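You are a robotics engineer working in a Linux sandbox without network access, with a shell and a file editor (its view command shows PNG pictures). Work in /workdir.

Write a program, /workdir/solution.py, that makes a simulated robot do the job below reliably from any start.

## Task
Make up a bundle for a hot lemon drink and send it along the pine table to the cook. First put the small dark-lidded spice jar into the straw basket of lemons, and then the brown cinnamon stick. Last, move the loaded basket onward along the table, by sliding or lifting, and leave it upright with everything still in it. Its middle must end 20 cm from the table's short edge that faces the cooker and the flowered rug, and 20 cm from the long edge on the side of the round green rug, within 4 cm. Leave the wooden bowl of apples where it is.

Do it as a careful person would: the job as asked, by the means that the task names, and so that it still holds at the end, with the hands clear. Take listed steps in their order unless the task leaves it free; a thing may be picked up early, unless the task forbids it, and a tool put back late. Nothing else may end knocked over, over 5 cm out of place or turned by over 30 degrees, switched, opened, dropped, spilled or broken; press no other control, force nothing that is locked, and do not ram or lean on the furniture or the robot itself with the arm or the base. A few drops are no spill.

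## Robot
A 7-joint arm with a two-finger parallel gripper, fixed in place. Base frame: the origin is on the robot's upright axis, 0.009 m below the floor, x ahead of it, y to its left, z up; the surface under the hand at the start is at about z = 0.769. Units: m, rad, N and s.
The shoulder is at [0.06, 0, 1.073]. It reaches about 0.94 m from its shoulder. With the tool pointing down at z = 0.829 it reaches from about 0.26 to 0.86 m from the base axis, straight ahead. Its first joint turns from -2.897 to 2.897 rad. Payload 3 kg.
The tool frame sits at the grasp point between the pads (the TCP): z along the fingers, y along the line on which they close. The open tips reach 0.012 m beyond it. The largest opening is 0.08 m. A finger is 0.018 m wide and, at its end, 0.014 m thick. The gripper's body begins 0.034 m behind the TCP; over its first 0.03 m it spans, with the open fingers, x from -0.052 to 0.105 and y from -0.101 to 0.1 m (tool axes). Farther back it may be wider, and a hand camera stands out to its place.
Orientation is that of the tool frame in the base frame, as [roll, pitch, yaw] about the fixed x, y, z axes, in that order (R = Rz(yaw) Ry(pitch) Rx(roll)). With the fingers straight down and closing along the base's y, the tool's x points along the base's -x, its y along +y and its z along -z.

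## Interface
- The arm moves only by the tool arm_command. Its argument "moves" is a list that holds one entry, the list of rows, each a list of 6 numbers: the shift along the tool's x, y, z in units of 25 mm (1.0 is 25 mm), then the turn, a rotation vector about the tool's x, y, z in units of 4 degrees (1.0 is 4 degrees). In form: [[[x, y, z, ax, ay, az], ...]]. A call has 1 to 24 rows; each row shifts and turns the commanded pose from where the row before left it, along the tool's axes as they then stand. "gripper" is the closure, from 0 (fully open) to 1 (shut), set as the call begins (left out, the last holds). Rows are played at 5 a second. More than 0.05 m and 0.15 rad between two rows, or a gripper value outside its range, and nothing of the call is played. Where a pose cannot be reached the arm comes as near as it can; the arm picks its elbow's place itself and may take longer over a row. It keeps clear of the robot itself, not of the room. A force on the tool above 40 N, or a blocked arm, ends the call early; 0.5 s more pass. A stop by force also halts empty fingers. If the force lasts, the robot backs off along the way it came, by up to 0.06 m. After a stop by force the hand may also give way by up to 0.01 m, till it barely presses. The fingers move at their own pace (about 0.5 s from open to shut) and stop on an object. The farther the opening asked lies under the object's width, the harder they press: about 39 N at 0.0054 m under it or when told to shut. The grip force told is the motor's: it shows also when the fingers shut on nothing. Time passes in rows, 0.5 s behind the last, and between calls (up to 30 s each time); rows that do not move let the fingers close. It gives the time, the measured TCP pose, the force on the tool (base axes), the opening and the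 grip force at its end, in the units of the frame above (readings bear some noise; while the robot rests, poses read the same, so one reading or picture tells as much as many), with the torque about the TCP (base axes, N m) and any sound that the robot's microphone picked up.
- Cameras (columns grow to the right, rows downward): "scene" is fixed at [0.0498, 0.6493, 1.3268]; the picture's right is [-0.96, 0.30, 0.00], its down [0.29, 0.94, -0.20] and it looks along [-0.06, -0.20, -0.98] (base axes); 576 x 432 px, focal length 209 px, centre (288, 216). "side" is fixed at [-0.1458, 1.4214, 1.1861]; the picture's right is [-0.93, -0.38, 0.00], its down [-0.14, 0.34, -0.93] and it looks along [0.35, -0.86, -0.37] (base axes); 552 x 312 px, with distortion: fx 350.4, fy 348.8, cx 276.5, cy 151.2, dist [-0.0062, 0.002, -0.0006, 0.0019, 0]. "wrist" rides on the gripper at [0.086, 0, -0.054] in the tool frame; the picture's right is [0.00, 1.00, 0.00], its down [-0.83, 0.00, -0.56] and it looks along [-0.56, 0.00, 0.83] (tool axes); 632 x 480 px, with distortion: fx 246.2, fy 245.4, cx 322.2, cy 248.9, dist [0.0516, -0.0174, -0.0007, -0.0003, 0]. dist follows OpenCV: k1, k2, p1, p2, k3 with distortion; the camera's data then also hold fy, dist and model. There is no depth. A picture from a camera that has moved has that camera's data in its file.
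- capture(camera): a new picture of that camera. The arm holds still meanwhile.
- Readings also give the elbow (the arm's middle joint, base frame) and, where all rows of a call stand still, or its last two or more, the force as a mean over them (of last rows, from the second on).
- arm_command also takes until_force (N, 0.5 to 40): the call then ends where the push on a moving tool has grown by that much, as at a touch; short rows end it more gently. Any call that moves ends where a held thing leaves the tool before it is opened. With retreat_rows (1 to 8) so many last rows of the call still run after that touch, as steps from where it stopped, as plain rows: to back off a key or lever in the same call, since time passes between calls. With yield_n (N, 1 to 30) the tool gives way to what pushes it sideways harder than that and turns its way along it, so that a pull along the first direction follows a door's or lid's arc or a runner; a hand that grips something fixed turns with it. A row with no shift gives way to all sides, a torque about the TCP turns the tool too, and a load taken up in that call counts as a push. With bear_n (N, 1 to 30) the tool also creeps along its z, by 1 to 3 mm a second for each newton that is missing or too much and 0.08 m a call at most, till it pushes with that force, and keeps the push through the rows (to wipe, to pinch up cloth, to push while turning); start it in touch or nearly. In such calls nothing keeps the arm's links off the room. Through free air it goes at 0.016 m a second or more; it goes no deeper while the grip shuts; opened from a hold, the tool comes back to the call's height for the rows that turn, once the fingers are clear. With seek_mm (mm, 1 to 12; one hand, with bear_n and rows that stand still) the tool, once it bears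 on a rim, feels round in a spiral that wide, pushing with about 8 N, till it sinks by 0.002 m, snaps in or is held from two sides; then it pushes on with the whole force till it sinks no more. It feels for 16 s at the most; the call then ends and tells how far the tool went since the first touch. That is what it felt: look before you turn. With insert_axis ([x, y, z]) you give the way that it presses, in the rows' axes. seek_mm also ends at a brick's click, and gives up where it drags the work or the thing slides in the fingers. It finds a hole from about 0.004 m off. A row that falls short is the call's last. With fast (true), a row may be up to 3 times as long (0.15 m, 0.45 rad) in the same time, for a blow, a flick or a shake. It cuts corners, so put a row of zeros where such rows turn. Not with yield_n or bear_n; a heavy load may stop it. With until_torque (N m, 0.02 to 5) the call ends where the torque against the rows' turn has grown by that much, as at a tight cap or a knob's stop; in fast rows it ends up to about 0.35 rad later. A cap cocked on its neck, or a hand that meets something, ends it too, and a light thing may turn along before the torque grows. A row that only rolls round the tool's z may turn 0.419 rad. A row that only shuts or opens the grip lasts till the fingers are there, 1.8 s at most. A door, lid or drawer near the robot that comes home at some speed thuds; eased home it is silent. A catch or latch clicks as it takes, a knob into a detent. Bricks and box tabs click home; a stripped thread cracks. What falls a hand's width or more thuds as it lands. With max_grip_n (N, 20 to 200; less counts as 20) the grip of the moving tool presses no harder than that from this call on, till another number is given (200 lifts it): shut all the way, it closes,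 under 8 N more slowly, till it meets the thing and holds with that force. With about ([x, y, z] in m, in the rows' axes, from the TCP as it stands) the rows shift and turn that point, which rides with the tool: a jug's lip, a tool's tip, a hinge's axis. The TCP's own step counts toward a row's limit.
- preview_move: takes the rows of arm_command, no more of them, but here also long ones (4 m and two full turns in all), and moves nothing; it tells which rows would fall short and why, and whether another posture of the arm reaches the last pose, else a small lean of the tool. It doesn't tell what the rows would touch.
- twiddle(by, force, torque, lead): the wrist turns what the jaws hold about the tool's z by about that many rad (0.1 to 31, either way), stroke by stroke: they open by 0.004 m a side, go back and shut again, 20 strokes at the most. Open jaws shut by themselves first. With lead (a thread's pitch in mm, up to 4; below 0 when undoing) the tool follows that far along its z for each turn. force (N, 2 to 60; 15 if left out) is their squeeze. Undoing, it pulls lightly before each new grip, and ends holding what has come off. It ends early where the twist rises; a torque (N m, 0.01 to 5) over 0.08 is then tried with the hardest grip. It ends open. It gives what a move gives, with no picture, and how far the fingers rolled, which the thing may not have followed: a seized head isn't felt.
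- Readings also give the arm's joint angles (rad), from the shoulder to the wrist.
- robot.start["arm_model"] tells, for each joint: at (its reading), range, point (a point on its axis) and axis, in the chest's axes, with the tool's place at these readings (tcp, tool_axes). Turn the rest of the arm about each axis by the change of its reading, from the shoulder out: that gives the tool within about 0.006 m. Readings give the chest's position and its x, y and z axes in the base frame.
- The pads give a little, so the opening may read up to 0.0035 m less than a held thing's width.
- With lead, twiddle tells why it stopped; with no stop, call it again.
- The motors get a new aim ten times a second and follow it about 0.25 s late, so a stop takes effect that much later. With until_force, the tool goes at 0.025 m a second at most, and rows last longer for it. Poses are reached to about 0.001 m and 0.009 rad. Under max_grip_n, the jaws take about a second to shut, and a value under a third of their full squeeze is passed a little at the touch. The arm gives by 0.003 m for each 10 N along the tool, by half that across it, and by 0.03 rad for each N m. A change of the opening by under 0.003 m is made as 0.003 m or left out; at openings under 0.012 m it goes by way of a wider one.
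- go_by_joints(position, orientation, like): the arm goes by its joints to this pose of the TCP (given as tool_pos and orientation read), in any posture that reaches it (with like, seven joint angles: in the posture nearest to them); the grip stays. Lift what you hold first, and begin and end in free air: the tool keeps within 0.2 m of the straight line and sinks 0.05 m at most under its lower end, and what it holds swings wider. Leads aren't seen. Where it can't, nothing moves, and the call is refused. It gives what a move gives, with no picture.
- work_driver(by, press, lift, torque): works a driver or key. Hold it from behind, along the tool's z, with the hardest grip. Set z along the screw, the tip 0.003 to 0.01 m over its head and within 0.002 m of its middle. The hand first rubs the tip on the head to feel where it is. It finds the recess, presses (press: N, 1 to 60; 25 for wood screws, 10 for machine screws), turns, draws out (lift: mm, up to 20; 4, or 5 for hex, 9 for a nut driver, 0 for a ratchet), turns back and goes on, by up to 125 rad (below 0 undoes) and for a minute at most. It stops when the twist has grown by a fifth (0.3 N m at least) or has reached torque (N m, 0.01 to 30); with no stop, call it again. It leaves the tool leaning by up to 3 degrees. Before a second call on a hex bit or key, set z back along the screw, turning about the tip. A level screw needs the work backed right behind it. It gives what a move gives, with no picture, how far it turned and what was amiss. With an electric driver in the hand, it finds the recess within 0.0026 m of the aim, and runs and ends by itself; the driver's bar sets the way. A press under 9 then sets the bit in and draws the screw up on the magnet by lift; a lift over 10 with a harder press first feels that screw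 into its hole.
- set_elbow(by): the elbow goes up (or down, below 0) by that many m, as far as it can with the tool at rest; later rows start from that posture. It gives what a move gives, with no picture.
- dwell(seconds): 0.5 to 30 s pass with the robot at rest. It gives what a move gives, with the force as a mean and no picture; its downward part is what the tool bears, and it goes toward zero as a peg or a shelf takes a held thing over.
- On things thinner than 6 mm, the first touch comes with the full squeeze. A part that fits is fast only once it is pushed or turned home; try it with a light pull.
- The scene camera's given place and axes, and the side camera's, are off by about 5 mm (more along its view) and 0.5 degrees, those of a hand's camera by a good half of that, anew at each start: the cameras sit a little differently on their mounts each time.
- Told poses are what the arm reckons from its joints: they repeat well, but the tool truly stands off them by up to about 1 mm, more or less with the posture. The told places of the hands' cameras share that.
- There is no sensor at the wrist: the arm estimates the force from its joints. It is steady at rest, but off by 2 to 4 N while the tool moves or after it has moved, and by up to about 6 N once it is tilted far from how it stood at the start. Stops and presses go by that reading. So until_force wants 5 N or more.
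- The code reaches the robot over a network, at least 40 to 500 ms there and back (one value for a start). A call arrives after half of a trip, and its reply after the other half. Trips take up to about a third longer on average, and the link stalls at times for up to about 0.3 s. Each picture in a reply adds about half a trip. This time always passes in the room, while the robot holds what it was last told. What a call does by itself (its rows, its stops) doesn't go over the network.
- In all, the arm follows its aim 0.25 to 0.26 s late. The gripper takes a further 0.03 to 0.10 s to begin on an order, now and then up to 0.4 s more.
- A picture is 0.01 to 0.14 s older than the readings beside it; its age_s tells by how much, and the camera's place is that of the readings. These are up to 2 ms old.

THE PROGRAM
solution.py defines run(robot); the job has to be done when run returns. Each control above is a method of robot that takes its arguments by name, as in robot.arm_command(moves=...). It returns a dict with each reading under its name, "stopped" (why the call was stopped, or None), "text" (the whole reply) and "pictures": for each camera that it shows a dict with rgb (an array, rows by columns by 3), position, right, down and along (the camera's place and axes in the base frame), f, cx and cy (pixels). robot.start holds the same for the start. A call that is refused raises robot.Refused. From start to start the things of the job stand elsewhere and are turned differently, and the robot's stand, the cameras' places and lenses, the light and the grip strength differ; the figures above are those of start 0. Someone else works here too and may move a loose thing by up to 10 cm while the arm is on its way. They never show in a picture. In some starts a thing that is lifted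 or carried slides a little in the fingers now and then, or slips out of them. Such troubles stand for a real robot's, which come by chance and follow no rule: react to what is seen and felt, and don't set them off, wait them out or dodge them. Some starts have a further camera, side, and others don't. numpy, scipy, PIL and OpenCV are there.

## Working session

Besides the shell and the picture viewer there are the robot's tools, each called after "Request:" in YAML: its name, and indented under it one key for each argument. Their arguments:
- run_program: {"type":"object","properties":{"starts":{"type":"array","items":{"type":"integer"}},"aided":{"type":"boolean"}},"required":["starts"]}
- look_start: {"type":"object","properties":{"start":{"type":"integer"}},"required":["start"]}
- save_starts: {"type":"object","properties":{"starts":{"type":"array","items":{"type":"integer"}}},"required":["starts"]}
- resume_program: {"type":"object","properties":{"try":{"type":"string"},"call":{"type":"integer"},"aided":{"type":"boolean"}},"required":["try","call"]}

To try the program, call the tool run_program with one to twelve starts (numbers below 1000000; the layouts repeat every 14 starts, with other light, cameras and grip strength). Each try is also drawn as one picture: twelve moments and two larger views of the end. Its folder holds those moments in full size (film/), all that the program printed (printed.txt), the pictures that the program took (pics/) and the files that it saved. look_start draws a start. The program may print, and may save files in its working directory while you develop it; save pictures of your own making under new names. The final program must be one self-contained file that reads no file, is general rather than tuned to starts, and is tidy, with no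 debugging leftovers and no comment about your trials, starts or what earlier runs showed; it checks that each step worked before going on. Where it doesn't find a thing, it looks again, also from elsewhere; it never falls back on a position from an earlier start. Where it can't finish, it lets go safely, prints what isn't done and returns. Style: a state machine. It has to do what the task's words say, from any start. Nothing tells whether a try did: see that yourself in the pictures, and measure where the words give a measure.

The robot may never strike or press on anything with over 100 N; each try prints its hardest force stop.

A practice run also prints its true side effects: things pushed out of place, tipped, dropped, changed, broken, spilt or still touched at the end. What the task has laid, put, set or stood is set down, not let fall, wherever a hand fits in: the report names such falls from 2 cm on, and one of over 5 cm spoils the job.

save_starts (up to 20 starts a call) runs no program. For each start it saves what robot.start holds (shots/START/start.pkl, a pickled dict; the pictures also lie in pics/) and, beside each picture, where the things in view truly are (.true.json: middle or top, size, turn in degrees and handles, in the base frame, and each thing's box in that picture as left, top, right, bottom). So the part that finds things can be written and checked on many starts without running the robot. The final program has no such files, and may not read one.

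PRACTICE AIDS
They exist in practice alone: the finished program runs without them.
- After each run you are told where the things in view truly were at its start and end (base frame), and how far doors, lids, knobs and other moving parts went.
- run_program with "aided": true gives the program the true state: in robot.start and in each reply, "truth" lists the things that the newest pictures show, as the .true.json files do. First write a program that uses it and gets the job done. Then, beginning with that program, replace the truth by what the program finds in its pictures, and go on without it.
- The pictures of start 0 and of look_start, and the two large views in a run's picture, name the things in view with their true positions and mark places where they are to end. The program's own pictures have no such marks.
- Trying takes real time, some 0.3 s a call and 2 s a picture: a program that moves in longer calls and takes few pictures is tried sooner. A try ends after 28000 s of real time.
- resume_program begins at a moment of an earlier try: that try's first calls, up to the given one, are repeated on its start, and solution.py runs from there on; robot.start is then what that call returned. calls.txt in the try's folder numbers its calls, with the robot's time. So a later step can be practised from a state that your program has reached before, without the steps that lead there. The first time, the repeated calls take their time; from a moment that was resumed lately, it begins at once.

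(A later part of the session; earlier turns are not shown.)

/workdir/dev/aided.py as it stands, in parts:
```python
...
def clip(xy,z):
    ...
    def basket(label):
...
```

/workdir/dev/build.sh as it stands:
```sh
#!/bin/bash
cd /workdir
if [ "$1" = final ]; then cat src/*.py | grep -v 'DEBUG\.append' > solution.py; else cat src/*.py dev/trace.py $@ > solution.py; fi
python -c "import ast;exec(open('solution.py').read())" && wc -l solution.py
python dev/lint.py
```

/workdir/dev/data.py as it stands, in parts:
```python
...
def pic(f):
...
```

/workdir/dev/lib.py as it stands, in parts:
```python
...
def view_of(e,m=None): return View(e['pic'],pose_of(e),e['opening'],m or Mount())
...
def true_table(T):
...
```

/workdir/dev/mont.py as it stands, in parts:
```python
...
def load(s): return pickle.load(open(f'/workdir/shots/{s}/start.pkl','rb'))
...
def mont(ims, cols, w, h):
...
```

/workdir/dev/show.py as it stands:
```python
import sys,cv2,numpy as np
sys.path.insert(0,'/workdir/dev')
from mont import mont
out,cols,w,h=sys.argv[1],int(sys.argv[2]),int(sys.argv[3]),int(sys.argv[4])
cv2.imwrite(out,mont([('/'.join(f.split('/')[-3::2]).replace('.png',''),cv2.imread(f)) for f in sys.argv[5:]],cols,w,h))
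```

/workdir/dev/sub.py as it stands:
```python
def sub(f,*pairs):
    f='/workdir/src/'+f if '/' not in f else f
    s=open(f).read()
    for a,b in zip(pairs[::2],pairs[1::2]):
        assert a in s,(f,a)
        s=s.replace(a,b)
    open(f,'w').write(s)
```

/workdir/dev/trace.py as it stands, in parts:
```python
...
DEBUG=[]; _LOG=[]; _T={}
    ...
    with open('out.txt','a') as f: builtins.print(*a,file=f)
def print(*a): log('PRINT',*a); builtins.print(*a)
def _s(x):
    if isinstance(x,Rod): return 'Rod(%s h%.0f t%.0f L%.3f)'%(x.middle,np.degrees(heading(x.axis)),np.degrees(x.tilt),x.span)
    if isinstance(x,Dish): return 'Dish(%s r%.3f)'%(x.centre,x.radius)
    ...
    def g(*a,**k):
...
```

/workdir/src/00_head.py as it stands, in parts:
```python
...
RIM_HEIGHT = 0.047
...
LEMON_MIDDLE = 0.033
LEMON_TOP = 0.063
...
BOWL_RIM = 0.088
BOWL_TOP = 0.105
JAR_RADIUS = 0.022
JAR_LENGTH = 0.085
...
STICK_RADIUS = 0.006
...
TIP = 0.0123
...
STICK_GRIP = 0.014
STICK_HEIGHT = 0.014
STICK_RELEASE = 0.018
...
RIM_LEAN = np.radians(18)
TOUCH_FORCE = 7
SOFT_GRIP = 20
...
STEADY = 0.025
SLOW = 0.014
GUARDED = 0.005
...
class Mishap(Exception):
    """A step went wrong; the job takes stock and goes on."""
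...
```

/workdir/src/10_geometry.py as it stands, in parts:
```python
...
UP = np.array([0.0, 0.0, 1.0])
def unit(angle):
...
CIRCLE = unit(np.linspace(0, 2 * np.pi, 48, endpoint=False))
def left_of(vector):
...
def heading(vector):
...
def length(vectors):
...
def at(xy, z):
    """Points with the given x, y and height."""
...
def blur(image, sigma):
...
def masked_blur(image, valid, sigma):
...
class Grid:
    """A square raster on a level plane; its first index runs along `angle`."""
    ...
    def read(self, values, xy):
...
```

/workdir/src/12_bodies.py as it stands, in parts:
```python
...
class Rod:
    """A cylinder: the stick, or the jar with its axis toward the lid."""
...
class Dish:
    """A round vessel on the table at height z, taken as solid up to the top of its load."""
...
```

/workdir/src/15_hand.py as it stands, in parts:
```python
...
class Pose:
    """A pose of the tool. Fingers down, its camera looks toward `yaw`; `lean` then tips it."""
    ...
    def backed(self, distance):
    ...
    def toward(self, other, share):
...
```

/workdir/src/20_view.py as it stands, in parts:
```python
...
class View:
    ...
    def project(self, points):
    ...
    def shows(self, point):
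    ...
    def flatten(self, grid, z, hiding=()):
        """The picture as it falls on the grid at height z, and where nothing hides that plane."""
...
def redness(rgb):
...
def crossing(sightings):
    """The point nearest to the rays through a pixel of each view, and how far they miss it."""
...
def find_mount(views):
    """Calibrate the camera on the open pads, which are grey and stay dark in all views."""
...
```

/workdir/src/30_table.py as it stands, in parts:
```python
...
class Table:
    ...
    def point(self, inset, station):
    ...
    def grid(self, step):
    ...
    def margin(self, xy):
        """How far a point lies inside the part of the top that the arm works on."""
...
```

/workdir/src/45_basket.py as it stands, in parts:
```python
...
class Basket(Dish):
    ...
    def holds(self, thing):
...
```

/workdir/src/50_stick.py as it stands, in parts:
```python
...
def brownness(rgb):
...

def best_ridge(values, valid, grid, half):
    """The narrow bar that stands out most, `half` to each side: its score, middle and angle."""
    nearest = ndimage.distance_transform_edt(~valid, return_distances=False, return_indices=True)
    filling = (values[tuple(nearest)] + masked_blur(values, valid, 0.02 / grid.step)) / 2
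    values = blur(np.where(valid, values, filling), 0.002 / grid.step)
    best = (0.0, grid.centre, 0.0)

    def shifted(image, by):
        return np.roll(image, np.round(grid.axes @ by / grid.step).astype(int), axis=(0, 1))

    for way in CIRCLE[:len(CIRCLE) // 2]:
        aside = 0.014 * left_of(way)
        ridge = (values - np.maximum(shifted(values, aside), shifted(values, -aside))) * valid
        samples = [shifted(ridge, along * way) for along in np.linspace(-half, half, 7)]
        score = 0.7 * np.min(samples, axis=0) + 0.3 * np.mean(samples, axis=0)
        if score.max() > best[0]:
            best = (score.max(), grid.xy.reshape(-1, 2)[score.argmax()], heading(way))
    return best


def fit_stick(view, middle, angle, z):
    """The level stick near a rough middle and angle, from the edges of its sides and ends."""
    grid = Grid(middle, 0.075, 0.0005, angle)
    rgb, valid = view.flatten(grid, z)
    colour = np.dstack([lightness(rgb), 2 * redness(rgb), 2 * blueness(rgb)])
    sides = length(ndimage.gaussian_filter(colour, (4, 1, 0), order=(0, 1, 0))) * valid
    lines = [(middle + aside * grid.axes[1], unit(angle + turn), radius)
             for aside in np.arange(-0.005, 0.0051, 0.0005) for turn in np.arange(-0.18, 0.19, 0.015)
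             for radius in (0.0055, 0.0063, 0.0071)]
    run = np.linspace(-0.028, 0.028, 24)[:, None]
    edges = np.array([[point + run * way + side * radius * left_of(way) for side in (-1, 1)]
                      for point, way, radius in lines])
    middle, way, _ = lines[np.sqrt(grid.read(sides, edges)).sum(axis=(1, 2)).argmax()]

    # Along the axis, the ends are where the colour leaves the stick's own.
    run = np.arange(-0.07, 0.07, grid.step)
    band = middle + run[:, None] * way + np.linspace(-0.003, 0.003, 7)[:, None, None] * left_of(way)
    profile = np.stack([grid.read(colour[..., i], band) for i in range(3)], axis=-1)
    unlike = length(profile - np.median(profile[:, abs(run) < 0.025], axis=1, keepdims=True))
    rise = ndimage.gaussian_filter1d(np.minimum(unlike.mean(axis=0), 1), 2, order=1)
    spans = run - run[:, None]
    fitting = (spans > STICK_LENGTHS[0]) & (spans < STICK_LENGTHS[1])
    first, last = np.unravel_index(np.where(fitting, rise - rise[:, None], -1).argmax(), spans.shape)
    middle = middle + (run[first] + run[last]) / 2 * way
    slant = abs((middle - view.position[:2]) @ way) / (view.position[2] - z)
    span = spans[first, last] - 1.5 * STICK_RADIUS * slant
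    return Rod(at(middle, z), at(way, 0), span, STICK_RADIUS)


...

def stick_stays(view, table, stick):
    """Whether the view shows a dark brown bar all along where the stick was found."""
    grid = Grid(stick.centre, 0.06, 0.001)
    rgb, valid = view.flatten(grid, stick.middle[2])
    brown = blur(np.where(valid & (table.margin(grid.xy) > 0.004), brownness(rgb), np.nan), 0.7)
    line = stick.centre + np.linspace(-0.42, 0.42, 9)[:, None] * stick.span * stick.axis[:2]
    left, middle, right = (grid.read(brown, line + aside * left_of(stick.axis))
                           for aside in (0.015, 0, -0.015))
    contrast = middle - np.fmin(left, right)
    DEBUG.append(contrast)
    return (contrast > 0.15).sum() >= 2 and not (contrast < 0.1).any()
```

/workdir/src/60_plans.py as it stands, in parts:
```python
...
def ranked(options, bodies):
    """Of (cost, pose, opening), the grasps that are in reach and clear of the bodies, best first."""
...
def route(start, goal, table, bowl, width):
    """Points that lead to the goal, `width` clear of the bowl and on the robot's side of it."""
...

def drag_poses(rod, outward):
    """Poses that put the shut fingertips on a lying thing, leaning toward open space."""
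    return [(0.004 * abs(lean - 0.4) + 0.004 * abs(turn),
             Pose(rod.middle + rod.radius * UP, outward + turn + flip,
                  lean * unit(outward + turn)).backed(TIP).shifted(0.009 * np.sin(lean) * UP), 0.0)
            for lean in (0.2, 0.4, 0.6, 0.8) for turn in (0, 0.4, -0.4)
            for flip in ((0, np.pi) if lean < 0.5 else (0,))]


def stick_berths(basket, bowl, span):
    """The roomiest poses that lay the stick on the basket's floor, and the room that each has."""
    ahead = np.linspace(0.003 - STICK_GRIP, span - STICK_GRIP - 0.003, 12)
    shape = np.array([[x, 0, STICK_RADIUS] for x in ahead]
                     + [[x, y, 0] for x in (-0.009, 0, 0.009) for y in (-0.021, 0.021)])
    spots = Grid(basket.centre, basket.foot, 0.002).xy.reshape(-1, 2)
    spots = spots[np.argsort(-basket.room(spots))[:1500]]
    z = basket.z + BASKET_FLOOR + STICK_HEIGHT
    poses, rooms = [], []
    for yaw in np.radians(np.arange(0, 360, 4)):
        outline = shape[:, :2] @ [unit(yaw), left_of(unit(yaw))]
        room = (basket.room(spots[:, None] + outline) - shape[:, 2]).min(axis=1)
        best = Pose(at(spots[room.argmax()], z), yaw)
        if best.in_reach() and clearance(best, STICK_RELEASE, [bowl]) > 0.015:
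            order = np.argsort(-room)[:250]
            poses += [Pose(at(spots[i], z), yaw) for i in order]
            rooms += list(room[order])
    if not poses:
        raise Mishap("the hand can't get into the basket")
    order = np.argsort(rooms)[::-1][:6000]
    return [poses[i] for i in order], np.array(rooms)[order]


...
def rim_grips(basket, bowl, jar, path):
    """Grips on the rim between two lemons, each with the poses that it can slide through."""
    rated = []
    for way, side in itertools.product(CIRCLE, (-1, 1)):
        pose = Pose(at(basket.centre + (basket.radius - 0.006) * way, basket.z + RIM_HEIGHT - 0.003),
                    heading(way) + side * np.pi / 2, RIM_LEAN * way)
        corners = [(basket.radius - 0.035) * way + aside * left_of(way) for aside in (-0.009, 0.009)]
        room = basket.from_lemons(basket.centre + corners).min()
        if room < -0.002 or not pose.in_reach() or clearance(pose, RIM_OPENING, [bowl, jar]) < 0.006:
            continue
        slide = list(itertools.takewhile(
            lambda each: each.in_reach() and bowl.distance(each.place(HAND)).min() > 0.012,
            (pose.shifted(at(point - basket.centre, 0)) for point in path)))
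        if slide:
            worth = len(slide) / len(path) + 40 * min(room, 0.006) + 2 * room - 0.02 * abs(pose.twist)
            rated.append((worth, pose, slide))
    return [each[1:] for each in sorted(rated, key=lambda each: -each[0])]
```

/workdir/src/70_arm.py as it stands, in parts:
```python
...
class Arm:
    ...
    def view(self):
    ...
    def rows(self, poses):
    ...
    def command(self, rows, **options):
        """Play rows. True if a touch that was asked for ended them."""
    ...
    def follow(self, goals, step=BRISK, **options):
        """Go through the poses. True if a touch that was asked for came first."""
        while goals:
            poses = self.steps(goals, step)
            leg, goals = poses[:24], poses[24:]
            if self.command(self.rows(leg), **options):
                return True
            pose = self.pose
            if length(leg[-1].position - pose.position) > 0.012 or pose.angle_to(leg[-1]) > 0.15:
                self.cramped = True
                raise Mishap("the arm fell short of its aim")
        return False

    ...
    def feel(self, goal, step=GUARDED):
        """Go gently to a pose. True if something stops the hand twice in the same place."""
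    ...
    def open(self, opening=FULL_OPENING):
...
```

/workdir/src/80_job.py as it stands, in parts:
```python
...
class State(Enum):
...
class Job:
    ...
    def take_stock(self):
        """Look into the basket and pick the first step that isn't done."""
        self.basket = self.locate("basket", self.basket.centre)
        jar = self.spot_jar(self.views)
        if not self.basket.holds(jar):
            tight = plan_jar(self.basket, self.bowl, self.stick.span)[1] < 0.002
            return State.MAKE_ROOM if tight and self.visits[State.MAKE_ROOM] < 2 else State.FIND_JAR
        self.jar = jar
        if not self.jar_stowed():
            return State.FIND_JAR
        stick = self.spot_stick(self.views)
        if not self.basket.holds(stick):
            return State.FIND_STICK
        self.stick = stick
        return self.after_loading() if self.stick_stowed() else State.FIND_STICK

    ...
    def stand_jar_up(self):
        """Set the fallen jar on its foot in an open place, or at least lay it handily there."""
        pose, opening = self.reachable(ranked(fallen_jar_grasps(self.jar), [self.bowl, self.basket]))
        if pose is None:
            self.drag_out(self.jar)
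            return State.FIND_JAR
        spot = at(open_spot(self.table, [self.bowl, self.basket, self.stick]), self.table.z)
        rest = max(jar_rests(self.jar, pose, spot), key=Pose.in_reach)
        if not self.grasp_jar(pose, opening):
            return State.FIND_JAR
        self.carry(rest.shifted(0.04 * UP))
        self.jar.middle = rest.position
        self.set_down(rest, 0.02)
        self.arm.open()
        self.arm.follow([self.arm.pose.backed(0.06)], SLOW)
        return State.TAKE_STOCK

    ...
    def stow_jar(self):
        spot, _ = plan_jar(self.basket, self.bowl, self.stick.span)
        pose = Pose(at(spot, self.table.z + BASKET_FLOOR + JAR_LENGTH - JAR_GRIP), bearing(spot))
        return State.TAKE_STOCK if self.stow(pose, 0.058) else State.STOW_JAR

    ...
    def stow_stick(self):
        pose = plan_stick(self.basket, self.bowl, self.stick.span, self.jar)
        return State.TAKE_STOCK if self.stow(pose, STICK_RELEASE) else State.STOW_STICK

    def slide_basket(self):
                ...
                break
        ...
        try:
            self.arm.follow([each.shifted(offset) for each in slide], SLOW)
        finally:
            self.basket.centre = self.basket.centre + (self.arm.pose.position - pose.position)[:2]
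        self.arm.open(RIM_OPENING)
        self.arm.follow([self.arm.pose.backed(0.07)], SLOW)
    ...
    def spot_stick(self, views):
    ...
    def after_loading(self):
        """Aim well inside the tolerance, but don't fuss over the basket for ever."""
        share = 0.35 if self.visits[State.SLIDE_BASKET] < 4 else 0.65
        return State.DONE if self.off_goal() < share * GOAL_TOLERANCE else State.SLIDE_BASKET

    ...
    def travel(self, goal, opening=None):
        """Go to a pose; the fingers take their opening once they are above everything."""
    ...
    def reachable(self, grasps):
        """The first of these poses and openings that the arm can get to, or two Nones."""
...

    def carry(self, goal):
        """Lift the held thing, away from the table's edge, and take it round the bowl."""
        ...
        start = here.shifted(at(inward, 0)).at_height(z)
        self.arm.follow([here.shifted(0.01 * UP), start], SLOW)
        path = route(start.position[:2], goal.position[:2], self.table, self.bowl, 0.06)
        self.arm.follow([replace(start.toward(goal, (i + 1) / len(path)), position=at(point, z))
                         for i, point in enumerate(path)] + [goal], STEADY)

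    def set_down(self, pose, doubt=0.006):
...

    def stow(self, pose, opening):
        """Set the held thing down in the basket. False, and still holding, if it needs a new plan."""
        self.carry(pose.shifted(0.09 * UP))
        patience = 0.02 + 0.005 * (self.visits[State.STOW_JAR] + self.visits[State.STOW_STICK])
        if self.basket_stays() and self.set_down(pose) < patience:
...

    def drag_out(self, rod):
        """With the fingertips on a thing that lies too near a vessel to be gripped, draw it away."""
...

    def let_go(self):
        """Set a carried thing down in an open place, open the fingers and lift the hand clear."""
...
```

```bash
cd /workdir && ls runs/010_start8/pics | grep -c wrist.png; F=($(ls runs/010_start8/pics/*wrist.png)); python dev/show.py tmp/a.png 2 632 480 ${F[6]} ${F[27]}
```

```text
77
```

View /workdir/tmp/a.png

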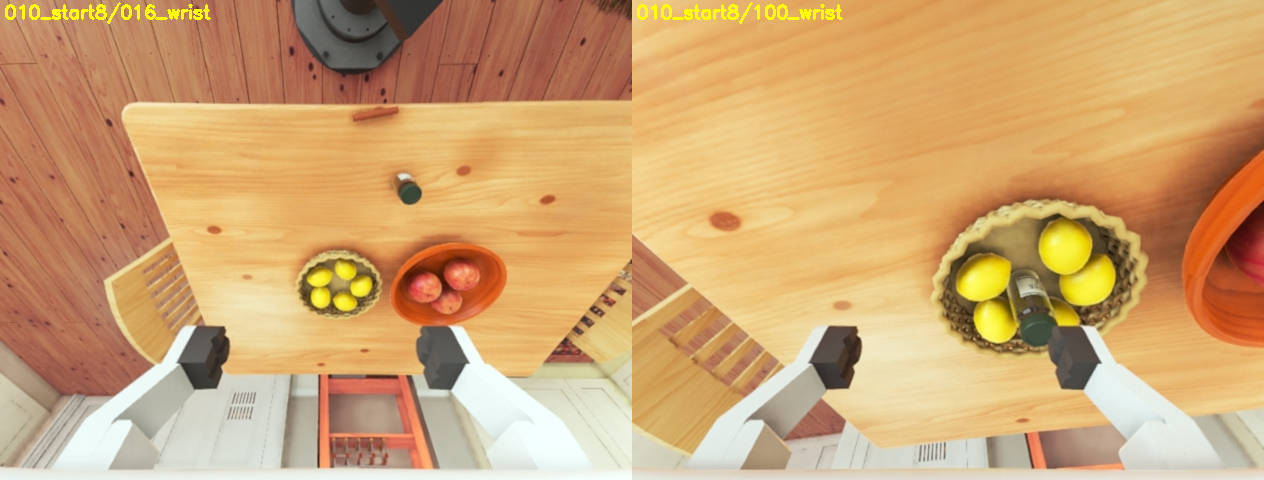

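```bash
cd /workdir && nproc && cat > dev/ds.py <<'E'
from lib import *
import re
def run_entries(d):
    log=json.load(open(d+'/log.json')); fs=sorted(glob.glob(d+'/pics/*wrist.png') or glob.glob(d+'/*wrist.png'),key=lambda f:int(os.path.basename(f).split('_')[0]))[1:]
    if len(fs)!=len(log): return []
    T={}
    for e in log[::-1]:
        for t in e['truth']: T[t['name']]=t
    for e,f in zip(log,fs):
        e['file']=f; e['pic']=pic(f); T=dict(T,**{t['name']:t for t in e['truth']}); e['T']=T; e['names']={t['name'] for t in e['seen']}
    m=find_mount([view_of(e) for e in log[:3]])
    for e in log:
        e['m']=m; T=e['T']; tt=e['table']=true_table(T); tt.near-=.004; tt.ends=[tt.ends[0]+.006,tt.ends[1]-.006]
        e['bowl']=Dish(tt.point(.399,tt.ends[1]-.505),tt.z,.137,.096,BOWL_RIM,BOWL_TOP)
        b=T['straw basket']; e['basket']=Dish(np.array(b['centre'][:2]),tt.z,.118,.097,RIM_HEIGHT,LEMON_TOP)
        j=T['cloves jar']; e['jar']=Rod(np.array(j['centre']),UP,JAR_LENGTH,JAR_RADIUS if j['tilt']<10 else .05)
    return log
DIRS=sorted(glob.glob('/workdir/data/*'))+[d for d in sorted(glob.glob('/workdir/runs/*')) if os.path.exists(d+'/log.json') and int(d.split('/')[-1][:3])>5]
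E
cat > dev/ts2.py <<'E'
from ds import *
from multiprocessing import Pool
import pickle
cv2.setNumThreads(1)
def score_map(values,valid,grid,half,d,second,sig):
    values=blur(values,sig/grid.step); best=np.zeros(values.shape)
    def shifted(im,by):
        s=grid.axes@by/grid.step
        return cv2.warpAffine(im,np.float32([[1,0,s[1]],[0,1,s[0]]]),im.shape[::-1],borderMode=cv2.BORDER_REPLICATE)
    for way in CIRCLE[:24]:
        cs=[]
        for s in(-1,1):
            a=shifted(values,s*d*left_of(way)); cs.append(values-a-second*np.clip(a-shifted(values,2*s*d*left_of(way)),0,None))
        ridge=np.minimum(*cs)*valid
        sm=[shifted(ridge,x*way) for x in np.linspace(-half,half,7)]
        best=np.maximum(best,.7*np.min(sm,0)+.3*np.mean(sm,0))
    return best
VAR=[(.024,.012,0,.0015),(.024,.010,0,.0015),(.024,.011,1,.0015),(.022,.011,.5,.0015)]
def work(d):
    out=[]
    for i,e in enumerate(run_entries(d)):
        if e['opening']<.07: continue
        v=view_of(e,e['m']); tt=e['table']; g=tt.grid(.002); z=tt.z+.006; t=e['T'].get('cinnamon quill')
        rgb,valid=v.flatten(g,z,[e['bowl'],e['basket'],e['jar']]); dist=length(at(g.xy,z)-v.position); valid&=(tt.margin(g.xy)>.002)&(dist<.8)
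        ds=length(g.xy-t['centre'][:2]); vis=valid[ds<.004].all() and t['centre'][2]<tt.z+.009 and v.shows(np.array(t['centre'])) and valid[ds<.04].mean()>.6
        r=[]
        for var in VAR:
            s=score_map(brownness(rgb),valid,g,*var); f=s*(ds>.06); k=np.unravel_index(f.argmax(),f.shape)
            r.append((s[ds<.03].max() if vis else np.nan,f.max(),v.project(at(g.xy[k],z))))
        out.append((e['file'],length(np.array(t['centre'])-v.position),v.project(np.array(t['centre'])),r))
    return out
if __name__=='__main__':
    R=sum(Pool(4).map(work,DIRS,1),[]); pickle.dump(R,open('tmp/R.pkl','wb')); print(len(R)); np.set_printoptions(precision=2)
    for k,var in enumerate(VAR):
        t=np.array([r[3][k][0] for r in R]); f=np.array([r[3][k][1] for r in R]); D=np.array([r[1] for r in R])
        print(var,'close',np.nanpercentile(t[D<.35],[0,2,10,50]),'far',np.nanpercentile(t[(D>.35)&(D<.65)],[0,2,10,50]),'false',np.percentile(f,[50,90,98,99.5,100]))
E
OMP_NUM_THREADS=1 timeout 560 python dev/ts2.py
```

```text
2
```

```bash
cd /workdir && sed -i "s/if e\['opening'\]<.07: continue/if e['opening']<.07 or i>60 or (i%3!=1 and 'stick' not in e['label']): continue/; s/g=tt.grid(.002)/g=Grid(tt.point(.33,v.position[:2]@tt.along),.36,.002,tt.angle)/; s/Pool(4)/Pool(2)/" dev/ts2.py && time OMP_NUM_THREADS=1 timeout 560 python dev/ts2.py
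```

```text
251
(0.024, 0.012, 0, 0.0015) close [0.13 0.19 0.3  0.35] far [0.08 0.21 0.27 0.37] false [0.19 0.27 0.41 0.45 0.67]
(0.024, 0.01, 0, 0.0015) close [0.16 0.17 0.18 0.27] far [0.08 0.18 0.21 0.3 ] false [0.15 0.23 0.31 0.42 0.67]
(0.024, 0.011, 1, 0.0015) close [0.   0.   0.   0.05] far [0.  0.  0.  0.1] false [0.09 0.13 0.22 0.41 0.67]
(0.022, 0.011, 0.5, 0.0015) close [0.02 0.04 0.09 0.18] far [0.   0.02 0.12 0.22] false [0.12 0.17 0.27 0.43 0.5 ]/workdir/dev/ts2.py:25: RuntimeWarning: Mean of empty slice.
  ds=length(g.xy-t['centre'][:2]); vis=valid[ds<.004].all() and t['centre'][2]<tt.z+.009 and v.shows(np.array(t['centre'])) and valid[ds<.04].mean()>.6
numpy/_core/_methods.py:144: RuntimeWarning: invalid value encountered in scalar divide
  ret = ret.dtype.type(ret / rcount)
/workdir/dev/ts2.py:25: RuntimeWarning: Mean of empty slice.
  ds=length(g.xy-t['centre'][:2]); vis=valid[ds<.004].all() and t['centre'][2]<tt.z+.009 and v.shows(np.array(t['centre'])) and valid[ds<.04].mean()>.6
numpy/_core/_methods.py:144: RuntimeWarning: invalid value encountered in scalar divide
  ret = ret.dtype.type(ret / rcount)

real	1m46.406s
user	3m18.999s
sys	0m1.513s
```

```bash
cd /workdir && cat > dev/ts3.py <<'E'
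import pickle,cv2,numpy as np
from mont import mont
R=pickle.load(open('tmp/R.pkl','rb'))
def crop(f,p,h):
    im=cv2.copyMakeBorder(cv2.imread(f),100,100,100,100,0); x,y=(p+100).astype(int); return im[y-h:y+h,x-h:x+h]
T=sorted([r for r in R if r[3][0][0]>0 and r[1]<.4],key=lambda r:r[3][0][0]); F=sorted(R,key=lambda r:-r[3][0][1])
ims=[('T%.2f'%r[3][0][0],crop(r[0],r[2],60)) for r in T[:4]+T[4::4][:12]]+[('F%.2f'%r[3][0][1],crop(r[0],r[3][0][2],45)) for r in F[:32:2]]
cv2.imwrite('tmp/a.png',mont(ims,8,170,170))
E
python dev/ts3.py
```

```text
(no output)
```

View /workdir/tmp/a.png

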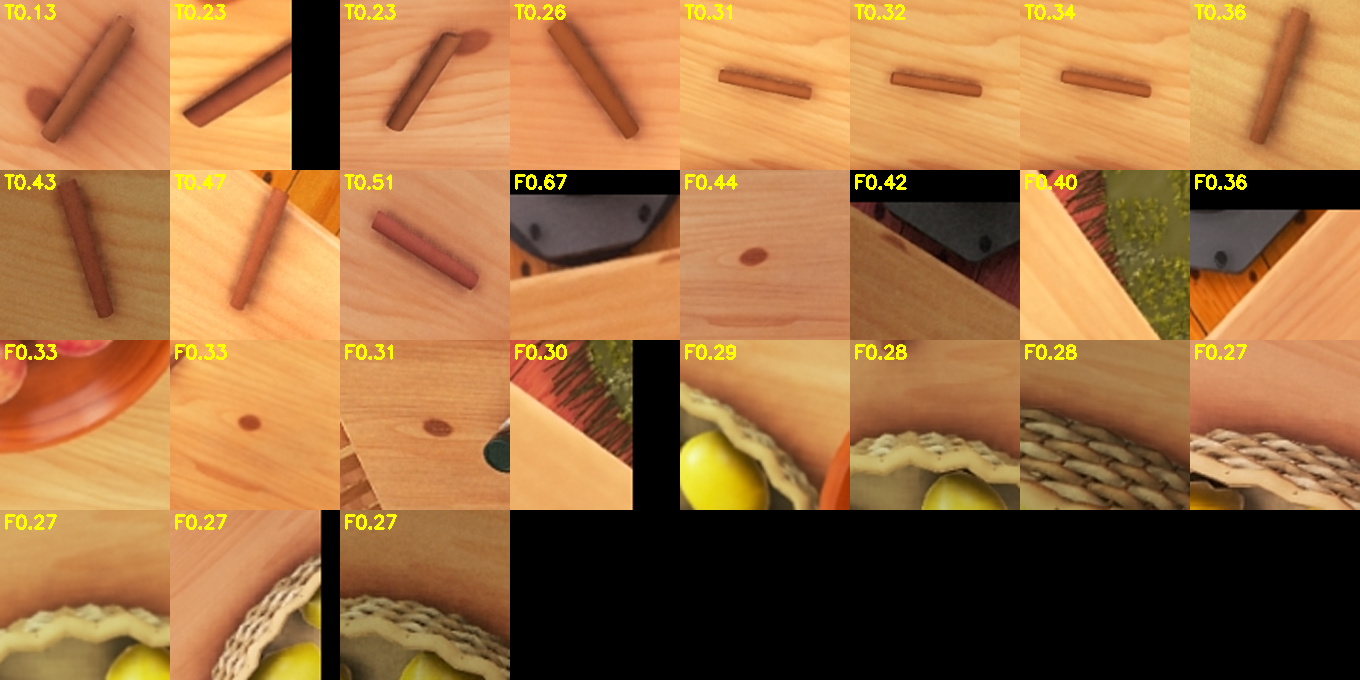

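```bash
cd /workdir && python - <<'E'
s=open('src/50_stick.py').read()
a=s.index('def best_ridge'); b=s.index('def fit_stick')
s=s[:a]+'''def ridges(values, valid, grid, half, least):
    """The narrow bars, `half` to each side, that stand out most: contrast, middle and angle."""
    filling = masked_blur(values, valid, 0.02 / grid.step)
    values = blur(np.where(valid, values, filling), 0.002 / grid.step)

    def shifted(image, by):
        return np.roll(image, np.round(grid.axes @ by / grid.step).astype(int), axis=(0, 1))

    scores = []
    for way in CIRCLE[:len(CIRCLE) // 2]:
        aside = 0.016 * left_of(way)
        ridge = (values - np.maximum(shifted(values, aside), shifted(values, -aside))) * valid
        scores.append(sum(shifted(ridge, along * way) for along in np.linspace(-half, half, 7)) / 7)
    best, bars = np.max(scores, axis=0), []
    while len(bars) < 6 and best.max() > least:
        cell = np.unravel_index(best.argmax(), best.shape)
        way = CIRCLE[np.argmax([score[cell] for score in scores])]
        bars.append((best[cell], grid.xy[cell], heading(way)))
        best[length(grid.xy - grid.xy[cell]) < 0.05] = 0
    return bars


'''+s[b:]
s=s.replace('''    """The level stick near a rough middle and angle, from the edges of its sides and ends."""''','''    """The level stick near a rough middle and angle, and how crisp its sides and ends are."""''')
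s=s.replace('''    middle, way, _ = lines[np.sqrt(grid.read(sides, edges)).sum(axis=(1, 2)).argmax()]
''','''    strengths = grid.read(sides, edges)
    best = np.sqrt(strengths).sum(axis=(1, 2)).argmax()
    middle, way, _ = lines[best]
''').replace('''    return Rod(at(middle, z), at(way, 0), span, STICK_RADIUS)
''','''    pixel = length(at(middle, z) - view.position) / view.focal[0] / grid.step
    DEBUG.append((*np.sort(np.percentile(strengths[best], 30, axis=1))*pixel, *np.sort([-rise[first],rise[last]])*pixel, unlike[:, first+10:last-10].mean(), np.median(redness(rgb[140:160,146:155]))))
    return Rod(at(middle, z), at(way, 0), span, STICK_RADIUS)
''')
open('src/50_stick.py','w').write(s)
E
cat > dev/ts2.py <<'E'
from ds import *
from multiprocessing import Pool
import pickle
cv2.setNumThreads(1)
def work(d):
    out=[]
    for i,e in enumerate(run_entries(d)):
        if e['opening']<.07 or i>60 or (i%3!=1 and 'stick' not in e['label']): continue
        v=view_of(e,e['m']); tt=e['table']; g=Grid(tt.point(.33,v.position[:2]@tt.along),.36,.002,tt.angle); z=tt.z+.006; t=e['T'].get('cinnamon quill'); c=np.array(t['centre'])
        rgb,valid=v.flatten(g,z,[e['bowl'],e['basket'],e['jar']]); dist=length(at(g.xy,z)-v.position); valid&=(tt.margin(g.xy)>.002)&(dist<.8)
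        ds=length(g.xy-c[:2]); vis=ds.min()<.002 and valid[ds<.004].all() and c[2]<tt.z+.009 and v.shows(c) and valid[ds<.04].mean()>.6
        hit=False
        for s,mid,ang in ridges(brownness(rgb),valid,g,.03,.2):
            rod=fit_stick(v,mid,ang,z); ok=length(mid-c[:2])<.035; hit|=ok
            out.append((e['file'],v.project(rod.middle),ok,[length(rod.middle-v.position),s,*DEBUG[-1],length(rod.centre-c[:2])]))
        if vis and not hit: print('miss',e['file'])
    return out
if __name__=='__main__':
    R=sum(Pool(2).map(work,DIRS,1),[]); pickle.dump(R,open('tmp/R.pkl','wb')); np.set_printoptions(precision=3)
    X=np.array([r[3] for r in R]); ok=np.array([r[2] for r in R])
    for n,m in(('close',X[:,0]<.38),('far',X[:,0]>=.38)):
        print(n,'true',(m&ok).sum()); print(np.percentile(X[m&ok],[0,3,10,50,90],axis=0)); print('false',(m&~ok).sum()); print(np.percentile(X[m&~ok],[50,90,97,100],axis=0))
E
time OMP_NUM_THREADS=1 timeout 560 python dev/ts2.py
```

```text
miss /workdir/data/005_start1/012_wrist.png
close true 33
[[0.174 0.227 0.    0.    0.005 0.045 0.015 0.485 0.   ]
 [0.176 0.229 0.    0.063 0.015 0.079 0.018 0.49  0.   ]
 [0.249 0.278 0.047 0.093 0.074 0.096 0.022 0.507 0.001]
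 [0.254 0.494 0.099 0.214 0.155 0.19  0.044 0.585 0.002]
 [0.315 0.615 0.136 0.289 0.184 0.275 0.081 0.689 0.005]]
false 209
[[0.303 0.289 0.031 0.138 0.021 0.097 0.141 0.476 0.239]
 [0.362 0.38  0.055 0.706 0.085 0.214 0.363 0.663 0.489]
 [0.374 0.45  0.07  0.899 0.122 0.276 0.515 0.729 0.668]
 [0.38  0.561 0.218 1.045 0.236 0.322 0.65  0.893 0.809]]
far true 61
[[0.412 0.289 0.    0.033 0.007 0.175 0.02  0.45  0.001]
 [0.418 0.29  0.05  0.114 0.063 0.227 0.022 0.47  0.001]
 [0.543 0.367 0.117 0.198 0.144 0.261 0.025 0.508 0.001]
 [0.584 0.483 0.197 0.294 0.256 0.312 0.047 0.589 0.003]
 [0.625 0.576 0.263 0.356 0.313 0.387 0.075 0.669 0.005]]
false 561
[[0.623 0.261 0.061 0.185 0.026 0.073 0.121 0.443 0.353]
 [0.726 0.326 0.092 0.363 0.073 0.3   0.458 0.592 0.563]
 [0.766 0.367 0.132 0.535 0.167 0.379 0.535 0.665 0.654]
 [0.798 0.552 1.064 1.101 0.411 0.574 0.688 0.917 0.871]]
real	0m32.272s
user	1m1.218s
sys	0m0.660s
```

```bash
cd /workdir && cat > dev/ts3.py <<'E'
import pickle,cv2,numpy as np
from mont import mont
R=pickle.load(open('tmp/R.pkl','rb')); np.set_printoptions(precision=2,suppress=True,linewidth=200)
def crop(f,p,h):
    im=cv2.copyMakeBorder(cv2.imread(f),150,150,150,150,0); x,y=(p+150).astype(int); return im[y-h:y+h,x-h:x+h]
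def q(x):
    d,s,s1,s2,e1,e2,un,red,_=x
    return min(s1,e1)/(d**.5)/(1+un/.1)*s**.5*(red>.4)
T=sorted([r for r in R if r[2]],key=lambda r:q(r[3])); F=sorted([r for r in R if not r[2]],key=lambda r:-q(r[3]))
print(np.array([q(r[3]) for r in T[::3]]))
for r in T[:10]+F[:8]: print(r[2],np.array(r[3]))
ims=[('T%.3f'%q(r[3]),crop(r[0],r[1],60)) for r in T[:16]]+[('F%.3f'%q(r[3]),crop(r[0],r[1],45)) for r in F[:8]]
cv2.imwrite('tmp/a.png',mont(ims,8,150,150))
E
python dev/ts3.py
```

```text
[0.   0.   0.02 0.04 0.06 0.07 0.07 0.08 0.08 0.09 0.09 0.1  0.1  0.11 0.11 0.12 0.12 0.13 0.13 0.13 0.13 0.14 0.14 0.15 0.15 0.15 0.16 0.16 0.16 0.18 0.18 0.19]
True [0.25 0.24 0.   0.09 0.02 0.08 0.27 0.6  0.01]
True [0.42 0.29 0.   0.34 0.04 0.32 0.2  0.57 0.  ]
True [0.18 0.23 0.   0.   0.   0.09 0.52 0.6  0.  ]
True [0.42 0.29 0.02 0.03 0.01 0.24 0.09 0.45 0.01]
True [0.68 0.33 0.06 0.11 0.07 0.45 0.18 0.6  0.01]
True [0.68 0.33 0.06 0.11 0.1  0.45 0.17 0.6  0.01]
True [0.32 0.24 0.03 0.13 0.03 0.05 0.07 0.49 0.02]
True [0.42 0.37 0.08 0.33 0.07 0.29 0.13 0.57 0.  ]
True [0.58 0.29 0.08 0.13 0.14 0.18 0.07 0.5  0.01]
True [0.25 0.23 0.05 0.07 0.07 0.09 0.04 0.49 0.  ]
False [0.54 0.35 1.06 1.1  0.31 0.46 0.16 0.62 0.22]
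False [0.53 0.37 0.2  0.35 0.08 0.14 0.12 0.85 0.33]
False [0.52 0.33 0.11 0.22 0.07 0.11 0.12 0.84 0.46]
False [0.34 0.31 0.05 0.75 0.12 0.26 0.1  0.54 0.69]
False [0.74 0.27 0.09 0.13 0.07 0.13 0.07 0.42 0.2 ]
False [0.44 0.34 0.24 0.31 0.07 0.07 0.14 0.92 0.3 ]
False [0.77 0.3  0.09 0.48 0.07 0.07 0.08 0.4  0.49]
False [0.59 0.33 0.07 0.39 0.06 0.07 0.09 0.47 0.2 ]
```

View /workdir/tmp/a.png

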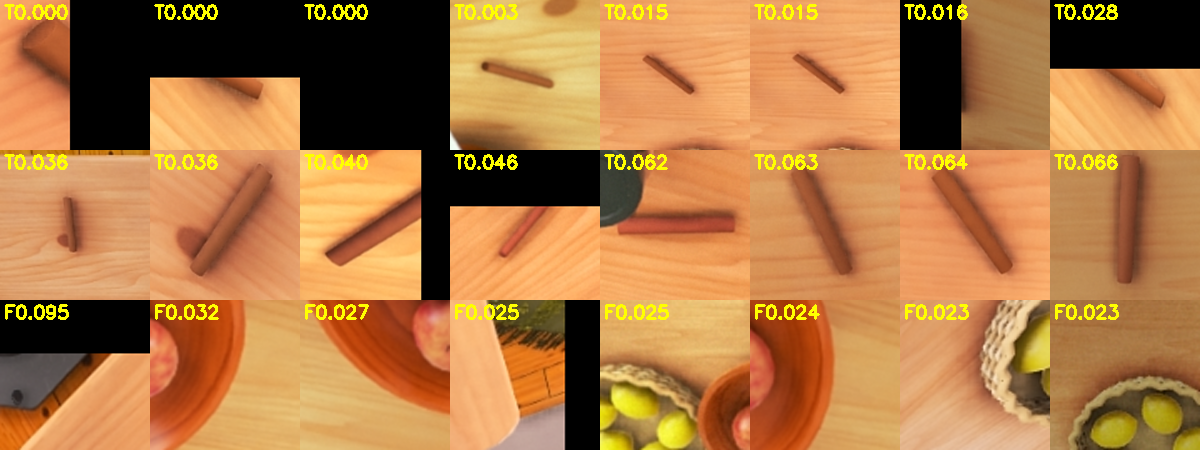

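```bash
cd /workdir && python - <<'E'
import sys; sys.path.insert(0,'dev')
from sub import sub
sub('50_stick.py','for aside in np.arange(-0.005, 0.0051, 0.0005) for turn in np.arange(-0.18, 0.19, 0.015)','for aside in np.linspace(-0.007, 0.007, 21) for turn in np.linspace(-0.3, 0.3, 35)')
sub('dev/ts2.py',"""            out.append((e['file']""","""            if tt.margin(rod.centre)>.003: out.append((e['file']""","""    return out""","""        b=e['basket']; g=Grid(b.centre,b.radius+.05,.0015); z=tt.z+LEMON_MIDDLE; rgb,valid=v.flatten(g,z,[e['bowl'],e['jar']]); valid&=length(g.xy-b.centre)<b.radius
        rs=ridges(redness(rgb),valid,g,.018,.01); inb=length(c[:2]-b.centre)<.1
        if rs and length(v.position[:2]-b.centre)<.2: out.append((e['file'],v.project(at(rs[0][1],z)),inb,rs[0][0]))
    return out""","pickle.dump(R","B=[r for r in R if not isinstance(r[3],list)]; R=[r for r in R if isinstance(r[3],list)]; print('basket true',sorted(round(float(r[3]),2) for r in B if r[2]),'false',sorted(round(float(r[3]),2) for r in B if not r[2])[-12:]); pickle.dump(R","i%3!=1","i%3!=0")
s=open('dev/ts2.py').read(); s=s[:s.index("    for n,m in")]+'''    d,s,s1,s2,e1,e2,un,red,err=X.T; e1=np.maximum(e1,0); full=np.array([50<r[1][0]<580 and 50<r[1][1] for r in R])&(d<.65)
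    for n,q in dict(a=np.minimum(s1,e1)/d**.5/(1+un/.1)*s**.5,b=np.sqrt(s1*e1/d)*s/(1+un/.1),c=np.sqrt(s1*e1)/d*s/(1+un/.1),d=np.sqrt(s1*e1)/d/(1+un/.1),e=np.sqrt(s1*e1)/d/(1+un/.1)*(red>.42)*(red<.8)).items():
        for m in(d<.38,d>=.38): print(n,np.sort(q[ok&full&m])[:6],np.sort(q[~ok&m])[-6:])
    print(np.sort(err[ok&full&(d<.38)])[::3])
'''
open('dev/ts2.py','w').write(s)
E
time OMP_NUM_THREADS=1 timeout 560 python dev/ts2.py
```

```text
miss /workdir/runs/009_start1/pics/003_wrist.png
miss /workdir/runs/009_start1/pics/018_wrist.png
basket true [0.09, 0.12, 0.33, 0.34, 0.35, 0.36, 0.36, 0.37, 0.37, 0.37, 0.38, 0.39, 0.4, 0.41, 0.42, 0.47, 0.49, 0.49, 0.5, 0.51] false [0.16, 0.16, 0.16, 0.17, 0.17, 0.18, 0.18, 0.18, 0.18, 0.18, 0.19, 0.19]
a [0.032 0.032 0.036 0.041 0.052 0.062] [0.018 0.018 0.019 0.019 0.021 0.033]
a [0.038 0.074 0.078 0.081 0.086 0.087] [0.027 0.03  0.031 0.032 0.036 0.053]
b [0.016 0.019 0.028 0.045 0.049 0.051] [0.013 0.013 0.013 0.015 0.015 0.029]
b [0.024 0.053 0.057 0.065 0.068 0.069] [0.022 0.026 0.03  0.041 0.059 0.063]
c [0.029 0.038 0.052 0.089 0.095 0.102] [0.021 0.022 0.022 0.025 0.025 0.049]
c [0.031 0.071 0.077 0.085 0.087 0.087] [0.03  0.038 0.043 0.046 0.067 0.07 ]
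d [0.128 0.167 0.168 0.217 0.232 0.237] [0.068 0.07  0.077 0.087 0.094 0.15 ]
d [0.1   0.16  0.163 0.168 0.215 0.221] [0.097 0.099 0.118 0.148 0.157 0.186]
e [0.128 0.167 0.168 0.217 0.232 0.237] [0.064 0.065 0.066 0.068 0.077 0.087]
e [0.1   0.16  0.163 0.168 0.215 0.221] [0.072 0.073 0.082 0.083 0.099 0.157]
[0.    0.001 0.001 0.001 0.001 0.002 0.002 0.002 0.002 0.002 0.003 0.004 0.005]
real	0m47.808s
user	1m30.892s
sys	0m0.624s
```

```bash
cd /workdir && cat > dev/ts4.py <<'E'
from ds import *
ims=[]
for d in DIRS:
  for i,e in enumerate(run_entries(d)):
    c=np.array(e['T']['cinnamon quill']['centre']); b=e['basket']; tt=e['table']
    if e['opening']<.07 or length(c[:2]-b.centre)>.1 or length(np.array(e['p'][:2])-b.centre)>.12: continue
    v=view_of(e,e['m']); g=Grid(b.centre,b.radius+.05,.0015); z=tt.z+LEMON_MIDDLE; rgb,valid=v.flatten(g,z,[e['bowl'],e['jar']]); valid&=length(g.xy-b.centre)<b.radius
    s=ridges(redness(rgb),valid,g,.018,.01)[0][0]; ims.append((s,'%.2f %s'%(s,d[-7:]),np.clip(rgb*(.6+.4*valid[...,None]),0,255).astype(np.uint8)))
ims.sort(key=lambda x:x[0]); print([round(float(x[0]),2) for x in ims[:20]],len(ims))
ims=[x[1:] for x in ims[:4]]+[('miss',cv2.imread('/workdir/runs/009_start1/pics/018_wrist.png')[:300,100:400,::-1])]
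cv2.imwrite('tmp/a.png',mont(ims,5,240,240)[...,::-1])
E
python dev/ts4.py
```

```text
[0.12, 0.3, 0.31, 0.32, 0.33, 0.33, 0.33, 0.34, 0.34, 0.34, 0.34, 0.34, 0.34, 0.34, 0.34, 0.34, 0.34, 0.35, 0.35, 0.35] 55
```

View /workdir/tmp/a.png

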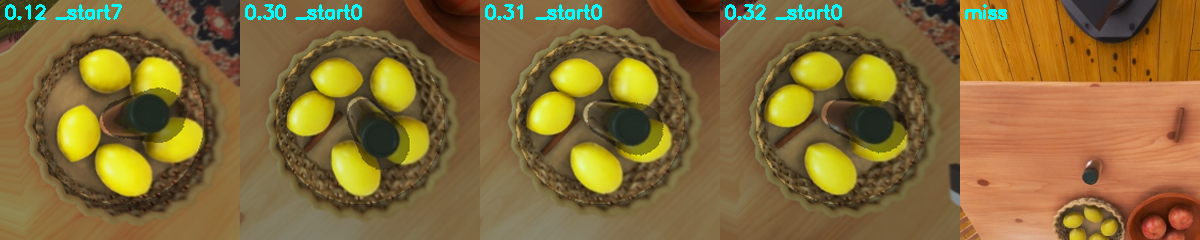

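```bash
cd /workdir && python - <<'E'
import sys,re; sys.path.insert(0,'dev')
from sub import sub
s=open('src/50_stick.py').read()
a=s.index('    pixel = length(at(middle'); b=s.index('def stick_stays')
s=s[:a]+'''
    side, end = np.percentile(strengths[best], 30, axis=1).min(), min(-rise[first], rise[last])
    crisp = np.sqrt(side * max(end, 0)) / (view.focal[0] * grid.step)
    blotchy = unlike[:, first + 10:last - 10].mean()
    brown = 0.38 < np.median(profile[:, first:last, 1]) / 2 < 0.85
    return brown * crisp / (1 + 10 * blotchy), Rod(at(middle, z), at(way, 0), span, STICK_RADIUS)


def sticks_on_table(view, table, bodies):
    """Scores and Rods. Unlike a knot or a shadow, the stick has crisp edges all round."""
    grid, z = table.grid(0.002), table.z + STICK_RADIUS
    rgb, valid = view.flatten(grid, z, bodies)
    valid &= (table.margin(grid.xy) > 0.002) & (length(at(grid.xy, z) - view.position) < 0.7)
    fits = [fit_stick(view, middle, angle, z)
            for _, middle, angle in ridges(brownness(rgb), valid, grid, 0.03, 0.2)]
    DEBUG.append(sorted(f[0] for f in fits)[::-1][:2])
    return [(score, rod) for score, rod in fits if score > 0.11 and table.margin(rod.centre) > 0.003]


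def sticks_over_basket(view, basket, bodies):
    """Scores and Rods. Among straw and lemons, the stick is the only red thing."""
    grid, z = Grid(basket.centre, basket.radius + 0.05, 0.0015), basket.z + LEMON_MIDDLE
    rgb, valid = view.flatten(grid, z, bodies)
    valid &= length(grid.xy - basket.centre) < basket.radius
    DEBUG.append([r[0] for r in ridges(redness(rgb), valid, grid, 0.018, 0.05)[:1]])
    return [(score, fit_stick(view, middle, angle, z)[1])
            for score, middle, angle in ridges(redness(rgb), valid, grid, 0.018, 0.24)[:1]]


def best_sightings(views, sight, within):
    """The views and Rods that agree with the best of all sightings, which comes first."""
    seen = sorted([(score, view, rod) for view in views for score, rod in sight(view)],
                  key=lambda each: -each[0])
    return [(view, rod) for _, view, rod in seen if length(rod.middle - seen[0][2].middle) < within]


def find_stick(views, table, basket, others):
    """The stick, or None. Over the basket, its height comes from two views."""
    seen = best_sightings(views, lambda view: sticks_on_table(view, table, [basket, *others]), 0.006)
    if seen:
        return replace(seen[0][1], middle=np.mean([rod.middle for _, rod in seen], axis=0))
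    seen = best_sightings(views, lambda view: sticks_over_basket(view, basket, others), 0.04)
    if len(seen) > 1:
        point, _ = crossing([(view, view.project(rod.middle)) for view, rod in seen])
        height = np.clip(point[2] - table.z, STICK_RADIUS, LEMON_TOP)
        return replace(seen[0][1], middle=at(point, table.z + height))
    return seen[0][1] if seen else None


'''+s[b:]
s=s.replace("and how crisp its sides and ends are.","with a score for how real it looks.")
open('src/50_stick.py','w').write(s)

s=open('src/60_plans.py').read()
a=s.index('def drag_poses'); b=s.index('def stick_berths')
s=s[:a]+'''def rake_poses(rod, table, vessels):
    """Poses with the fingers behind a lying thing and leaning toward open space, to draw it there."""
    options = []
    for way, lean, flip in itertools.product(CIRCLE[::2], (0.1, 0.35, 0.6), (0, np.pi)):
        spot, along = rod.centre + RAKE_STROKE * way, abs(way @ rod.axis[:2])
        room = min(table.margin(spot), *(length(spot - each.centre) - each.radius for each in vessels))
        behind = rod.centre - (along * rod.span / 2 + rod.radius + 0.014) * way
        tips = Pose(at(behind, table.z + 0.003 + 0.009 * np.sin(lean)), heading(way) + flip, lean * way)
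        if room > 0.03:
            options.append((0.01 * lean - 0.3 * room, tips.backed(TIP), 0.03 * (1 - along)))
    return options


'''+s[b:]
s=s.replace('''            (pose.shifted(at(point - basket.centre, 0)) for point in path)))''','''            (pose.shifted(at(point - basket.centre, 0)) for point in [*path, path[-1] + play])))''')
s=s.replace('''        slide = list(itertools''','''        play = RIM_PLAY * (last_way @ left_of(way)) * left_of(way)
        slide = list(itertools''')
s=s.replace('''    """Grips on the rim between two lemons, each with the poses that it can slide through."""
    rated = []
''','''    """Grips on the rim between two lemons, each with the poses that it can slide through.

    The basket swings a little in the pinch, so a grip at its side goes that much farther.
    """
    rated, last_way = [], unit(heading(path[-1] - [basket.centre, *path][-2]))
''')
open('src/60_plans.py','w').write(s)
sub('00_head.py','STICK_HEIGHT = 0.014','STICK_HEIGHT = 0.0155','TOUCH_FORCE','RIM_PLAY = 0.017\nRAKE_STROKE = 0.07\nTOUCH_FORCE')

s=open('src/80_job.py').read()
a=s.index('    def drag_out'); b=s.index('    def let_go')
s=s[:a]+'''    def rake_out(self, rod):
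        """Draw a thing that lies too near a vessel to be gripped into the open."""
        vessels = [self.bowl, self.basket]
        pose, opening = self.reachable(ranked(rake_poses(rod, self.table, vessels), vessels))
        if pose is None or self.basket.holds(rod):
            raise Mishap("the hand can't get at the thing")
        self.travel(pose.shifted(0.015 * UP).backed(0.07), opening)
        self.arm.feel(pose.shifted(0.015 * UP))
        self.arm.feel(pose)
        stroke = at(RAKE_STROKE * unit(heading(pose.lean)), 0)
        self.arm.follow([self.arm.pose.shifted(stroke)], GUARDED)
        rod.middle = rod.middle + stroke

'''+s[b:]
s=s.replace('drag_out','rake_out')
open('src/80_job.py','w').write(s)
sub('80_job.py','''        stick = self.spot_stick(self.views)
        if not self.basket.holds(stick):''','''        stick = self.spot_stick(self.views) if self.basket.holds(self.stick) else None
        if not self.basket.holds(stick):''',
'self.stow(pose, 0.058)','self.stow(self.jar, pose, 0.058)','self.stow(pose, STICK_RELEASE)','self.stow(self.stick, pose, STICK_RELEASE)',
'''    def stow(self, pose, opening):''','''    def stow(self, thing, pose, opening):''',
'''        self.carry(pose.shifted(0.09 * UP))
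''','''        self.carry(pose.shifted(0.09 * UP), thing)
''',
'''        self.carry(rest.shifted(0.04 * UP))
        self.jar.middle = rest.position
''','''        self.carry(rest.shifted(0.04 * UP), self.jar)
''',
'''    def carry(self, goal):''','''    def carry(self, goal, thing=None):''',
'''        self.arm.follow([here.shifted(0.01 * UP), start], SLOW)
        path = route(start.position[:2], goal.position[:2], self.table, self.bowl, 0.06)
        self.arm.follow([replace(start.toward(goal, (i + 1) / len(path)), position=at(point, z))
                         for i, point in enumerate(path)] + [goal], STEADY)
''','''        path = route(start.position[:2], goal.position[:2], self.table, self.bowl, 0.13)
        across = [replace(start.toward(goal, (i + 1) / len(path)), position=at(point, z))
                  for i, point in enumerate(path)]
        try:
            self.arm.follow([here.shifted(0.01 * UP), start], SLOW)
            self.arm.follow([*across, goal], STEADY)
        finally:
            if thing:
                thing.middle = at(self.arm.pose.position, thing.middle[2])
''',
'''            self.arm.follow([each.shifted(offset) for each in slide], SLOW)
        finally:
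            self.basket.centre = self.basket.centre + (self.arm.pose.position - pose.position)[:2]
''','''            for first in range(0, len(slide), 5):
                self.arm.follow([each.shifted(offset) for each in slide[first:first + 5]], SLOW)
        finally:
            moved = self.arm.pose.position - pose.position
            self.basket.centre, self.stick.middle = self.basket.centre + moved[:2], self.stick.middle + moved
''',
'''        share = 0.35 if self.visits[State.SLIDE_BASKET] < 4 else 0.65
''','''        share = min(0.3 + 0.08 * self.visits[State.SLIDE_BASKET], 0.7)
''')
sub('70_arm.py','''            if self.command(self.rows(leg), **options):
                return True
            pose = self.pose
            if length(leg[-1].position - pose.position) > 0.012 or''','''            slack = 0.01 + 0.02 * length(leg[-1].position - self.pose.position)
            if self.command(self.rows(leg), **options):
                return True
            pose = self.pose
            if length(leg[-1].position - pose.position) > slack or''')
sub('dev/trace.py',"def print(*a): log('PRINT',*a); builtins.print(*a)","def print(*a):\n    log('PRINT',*a)\n    if a not in _T: _T[a]=1; builtins.print(*a)")
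E
dev/build.sh
```

```text
1648 solution.py
undefined set() set()
unused set()
```

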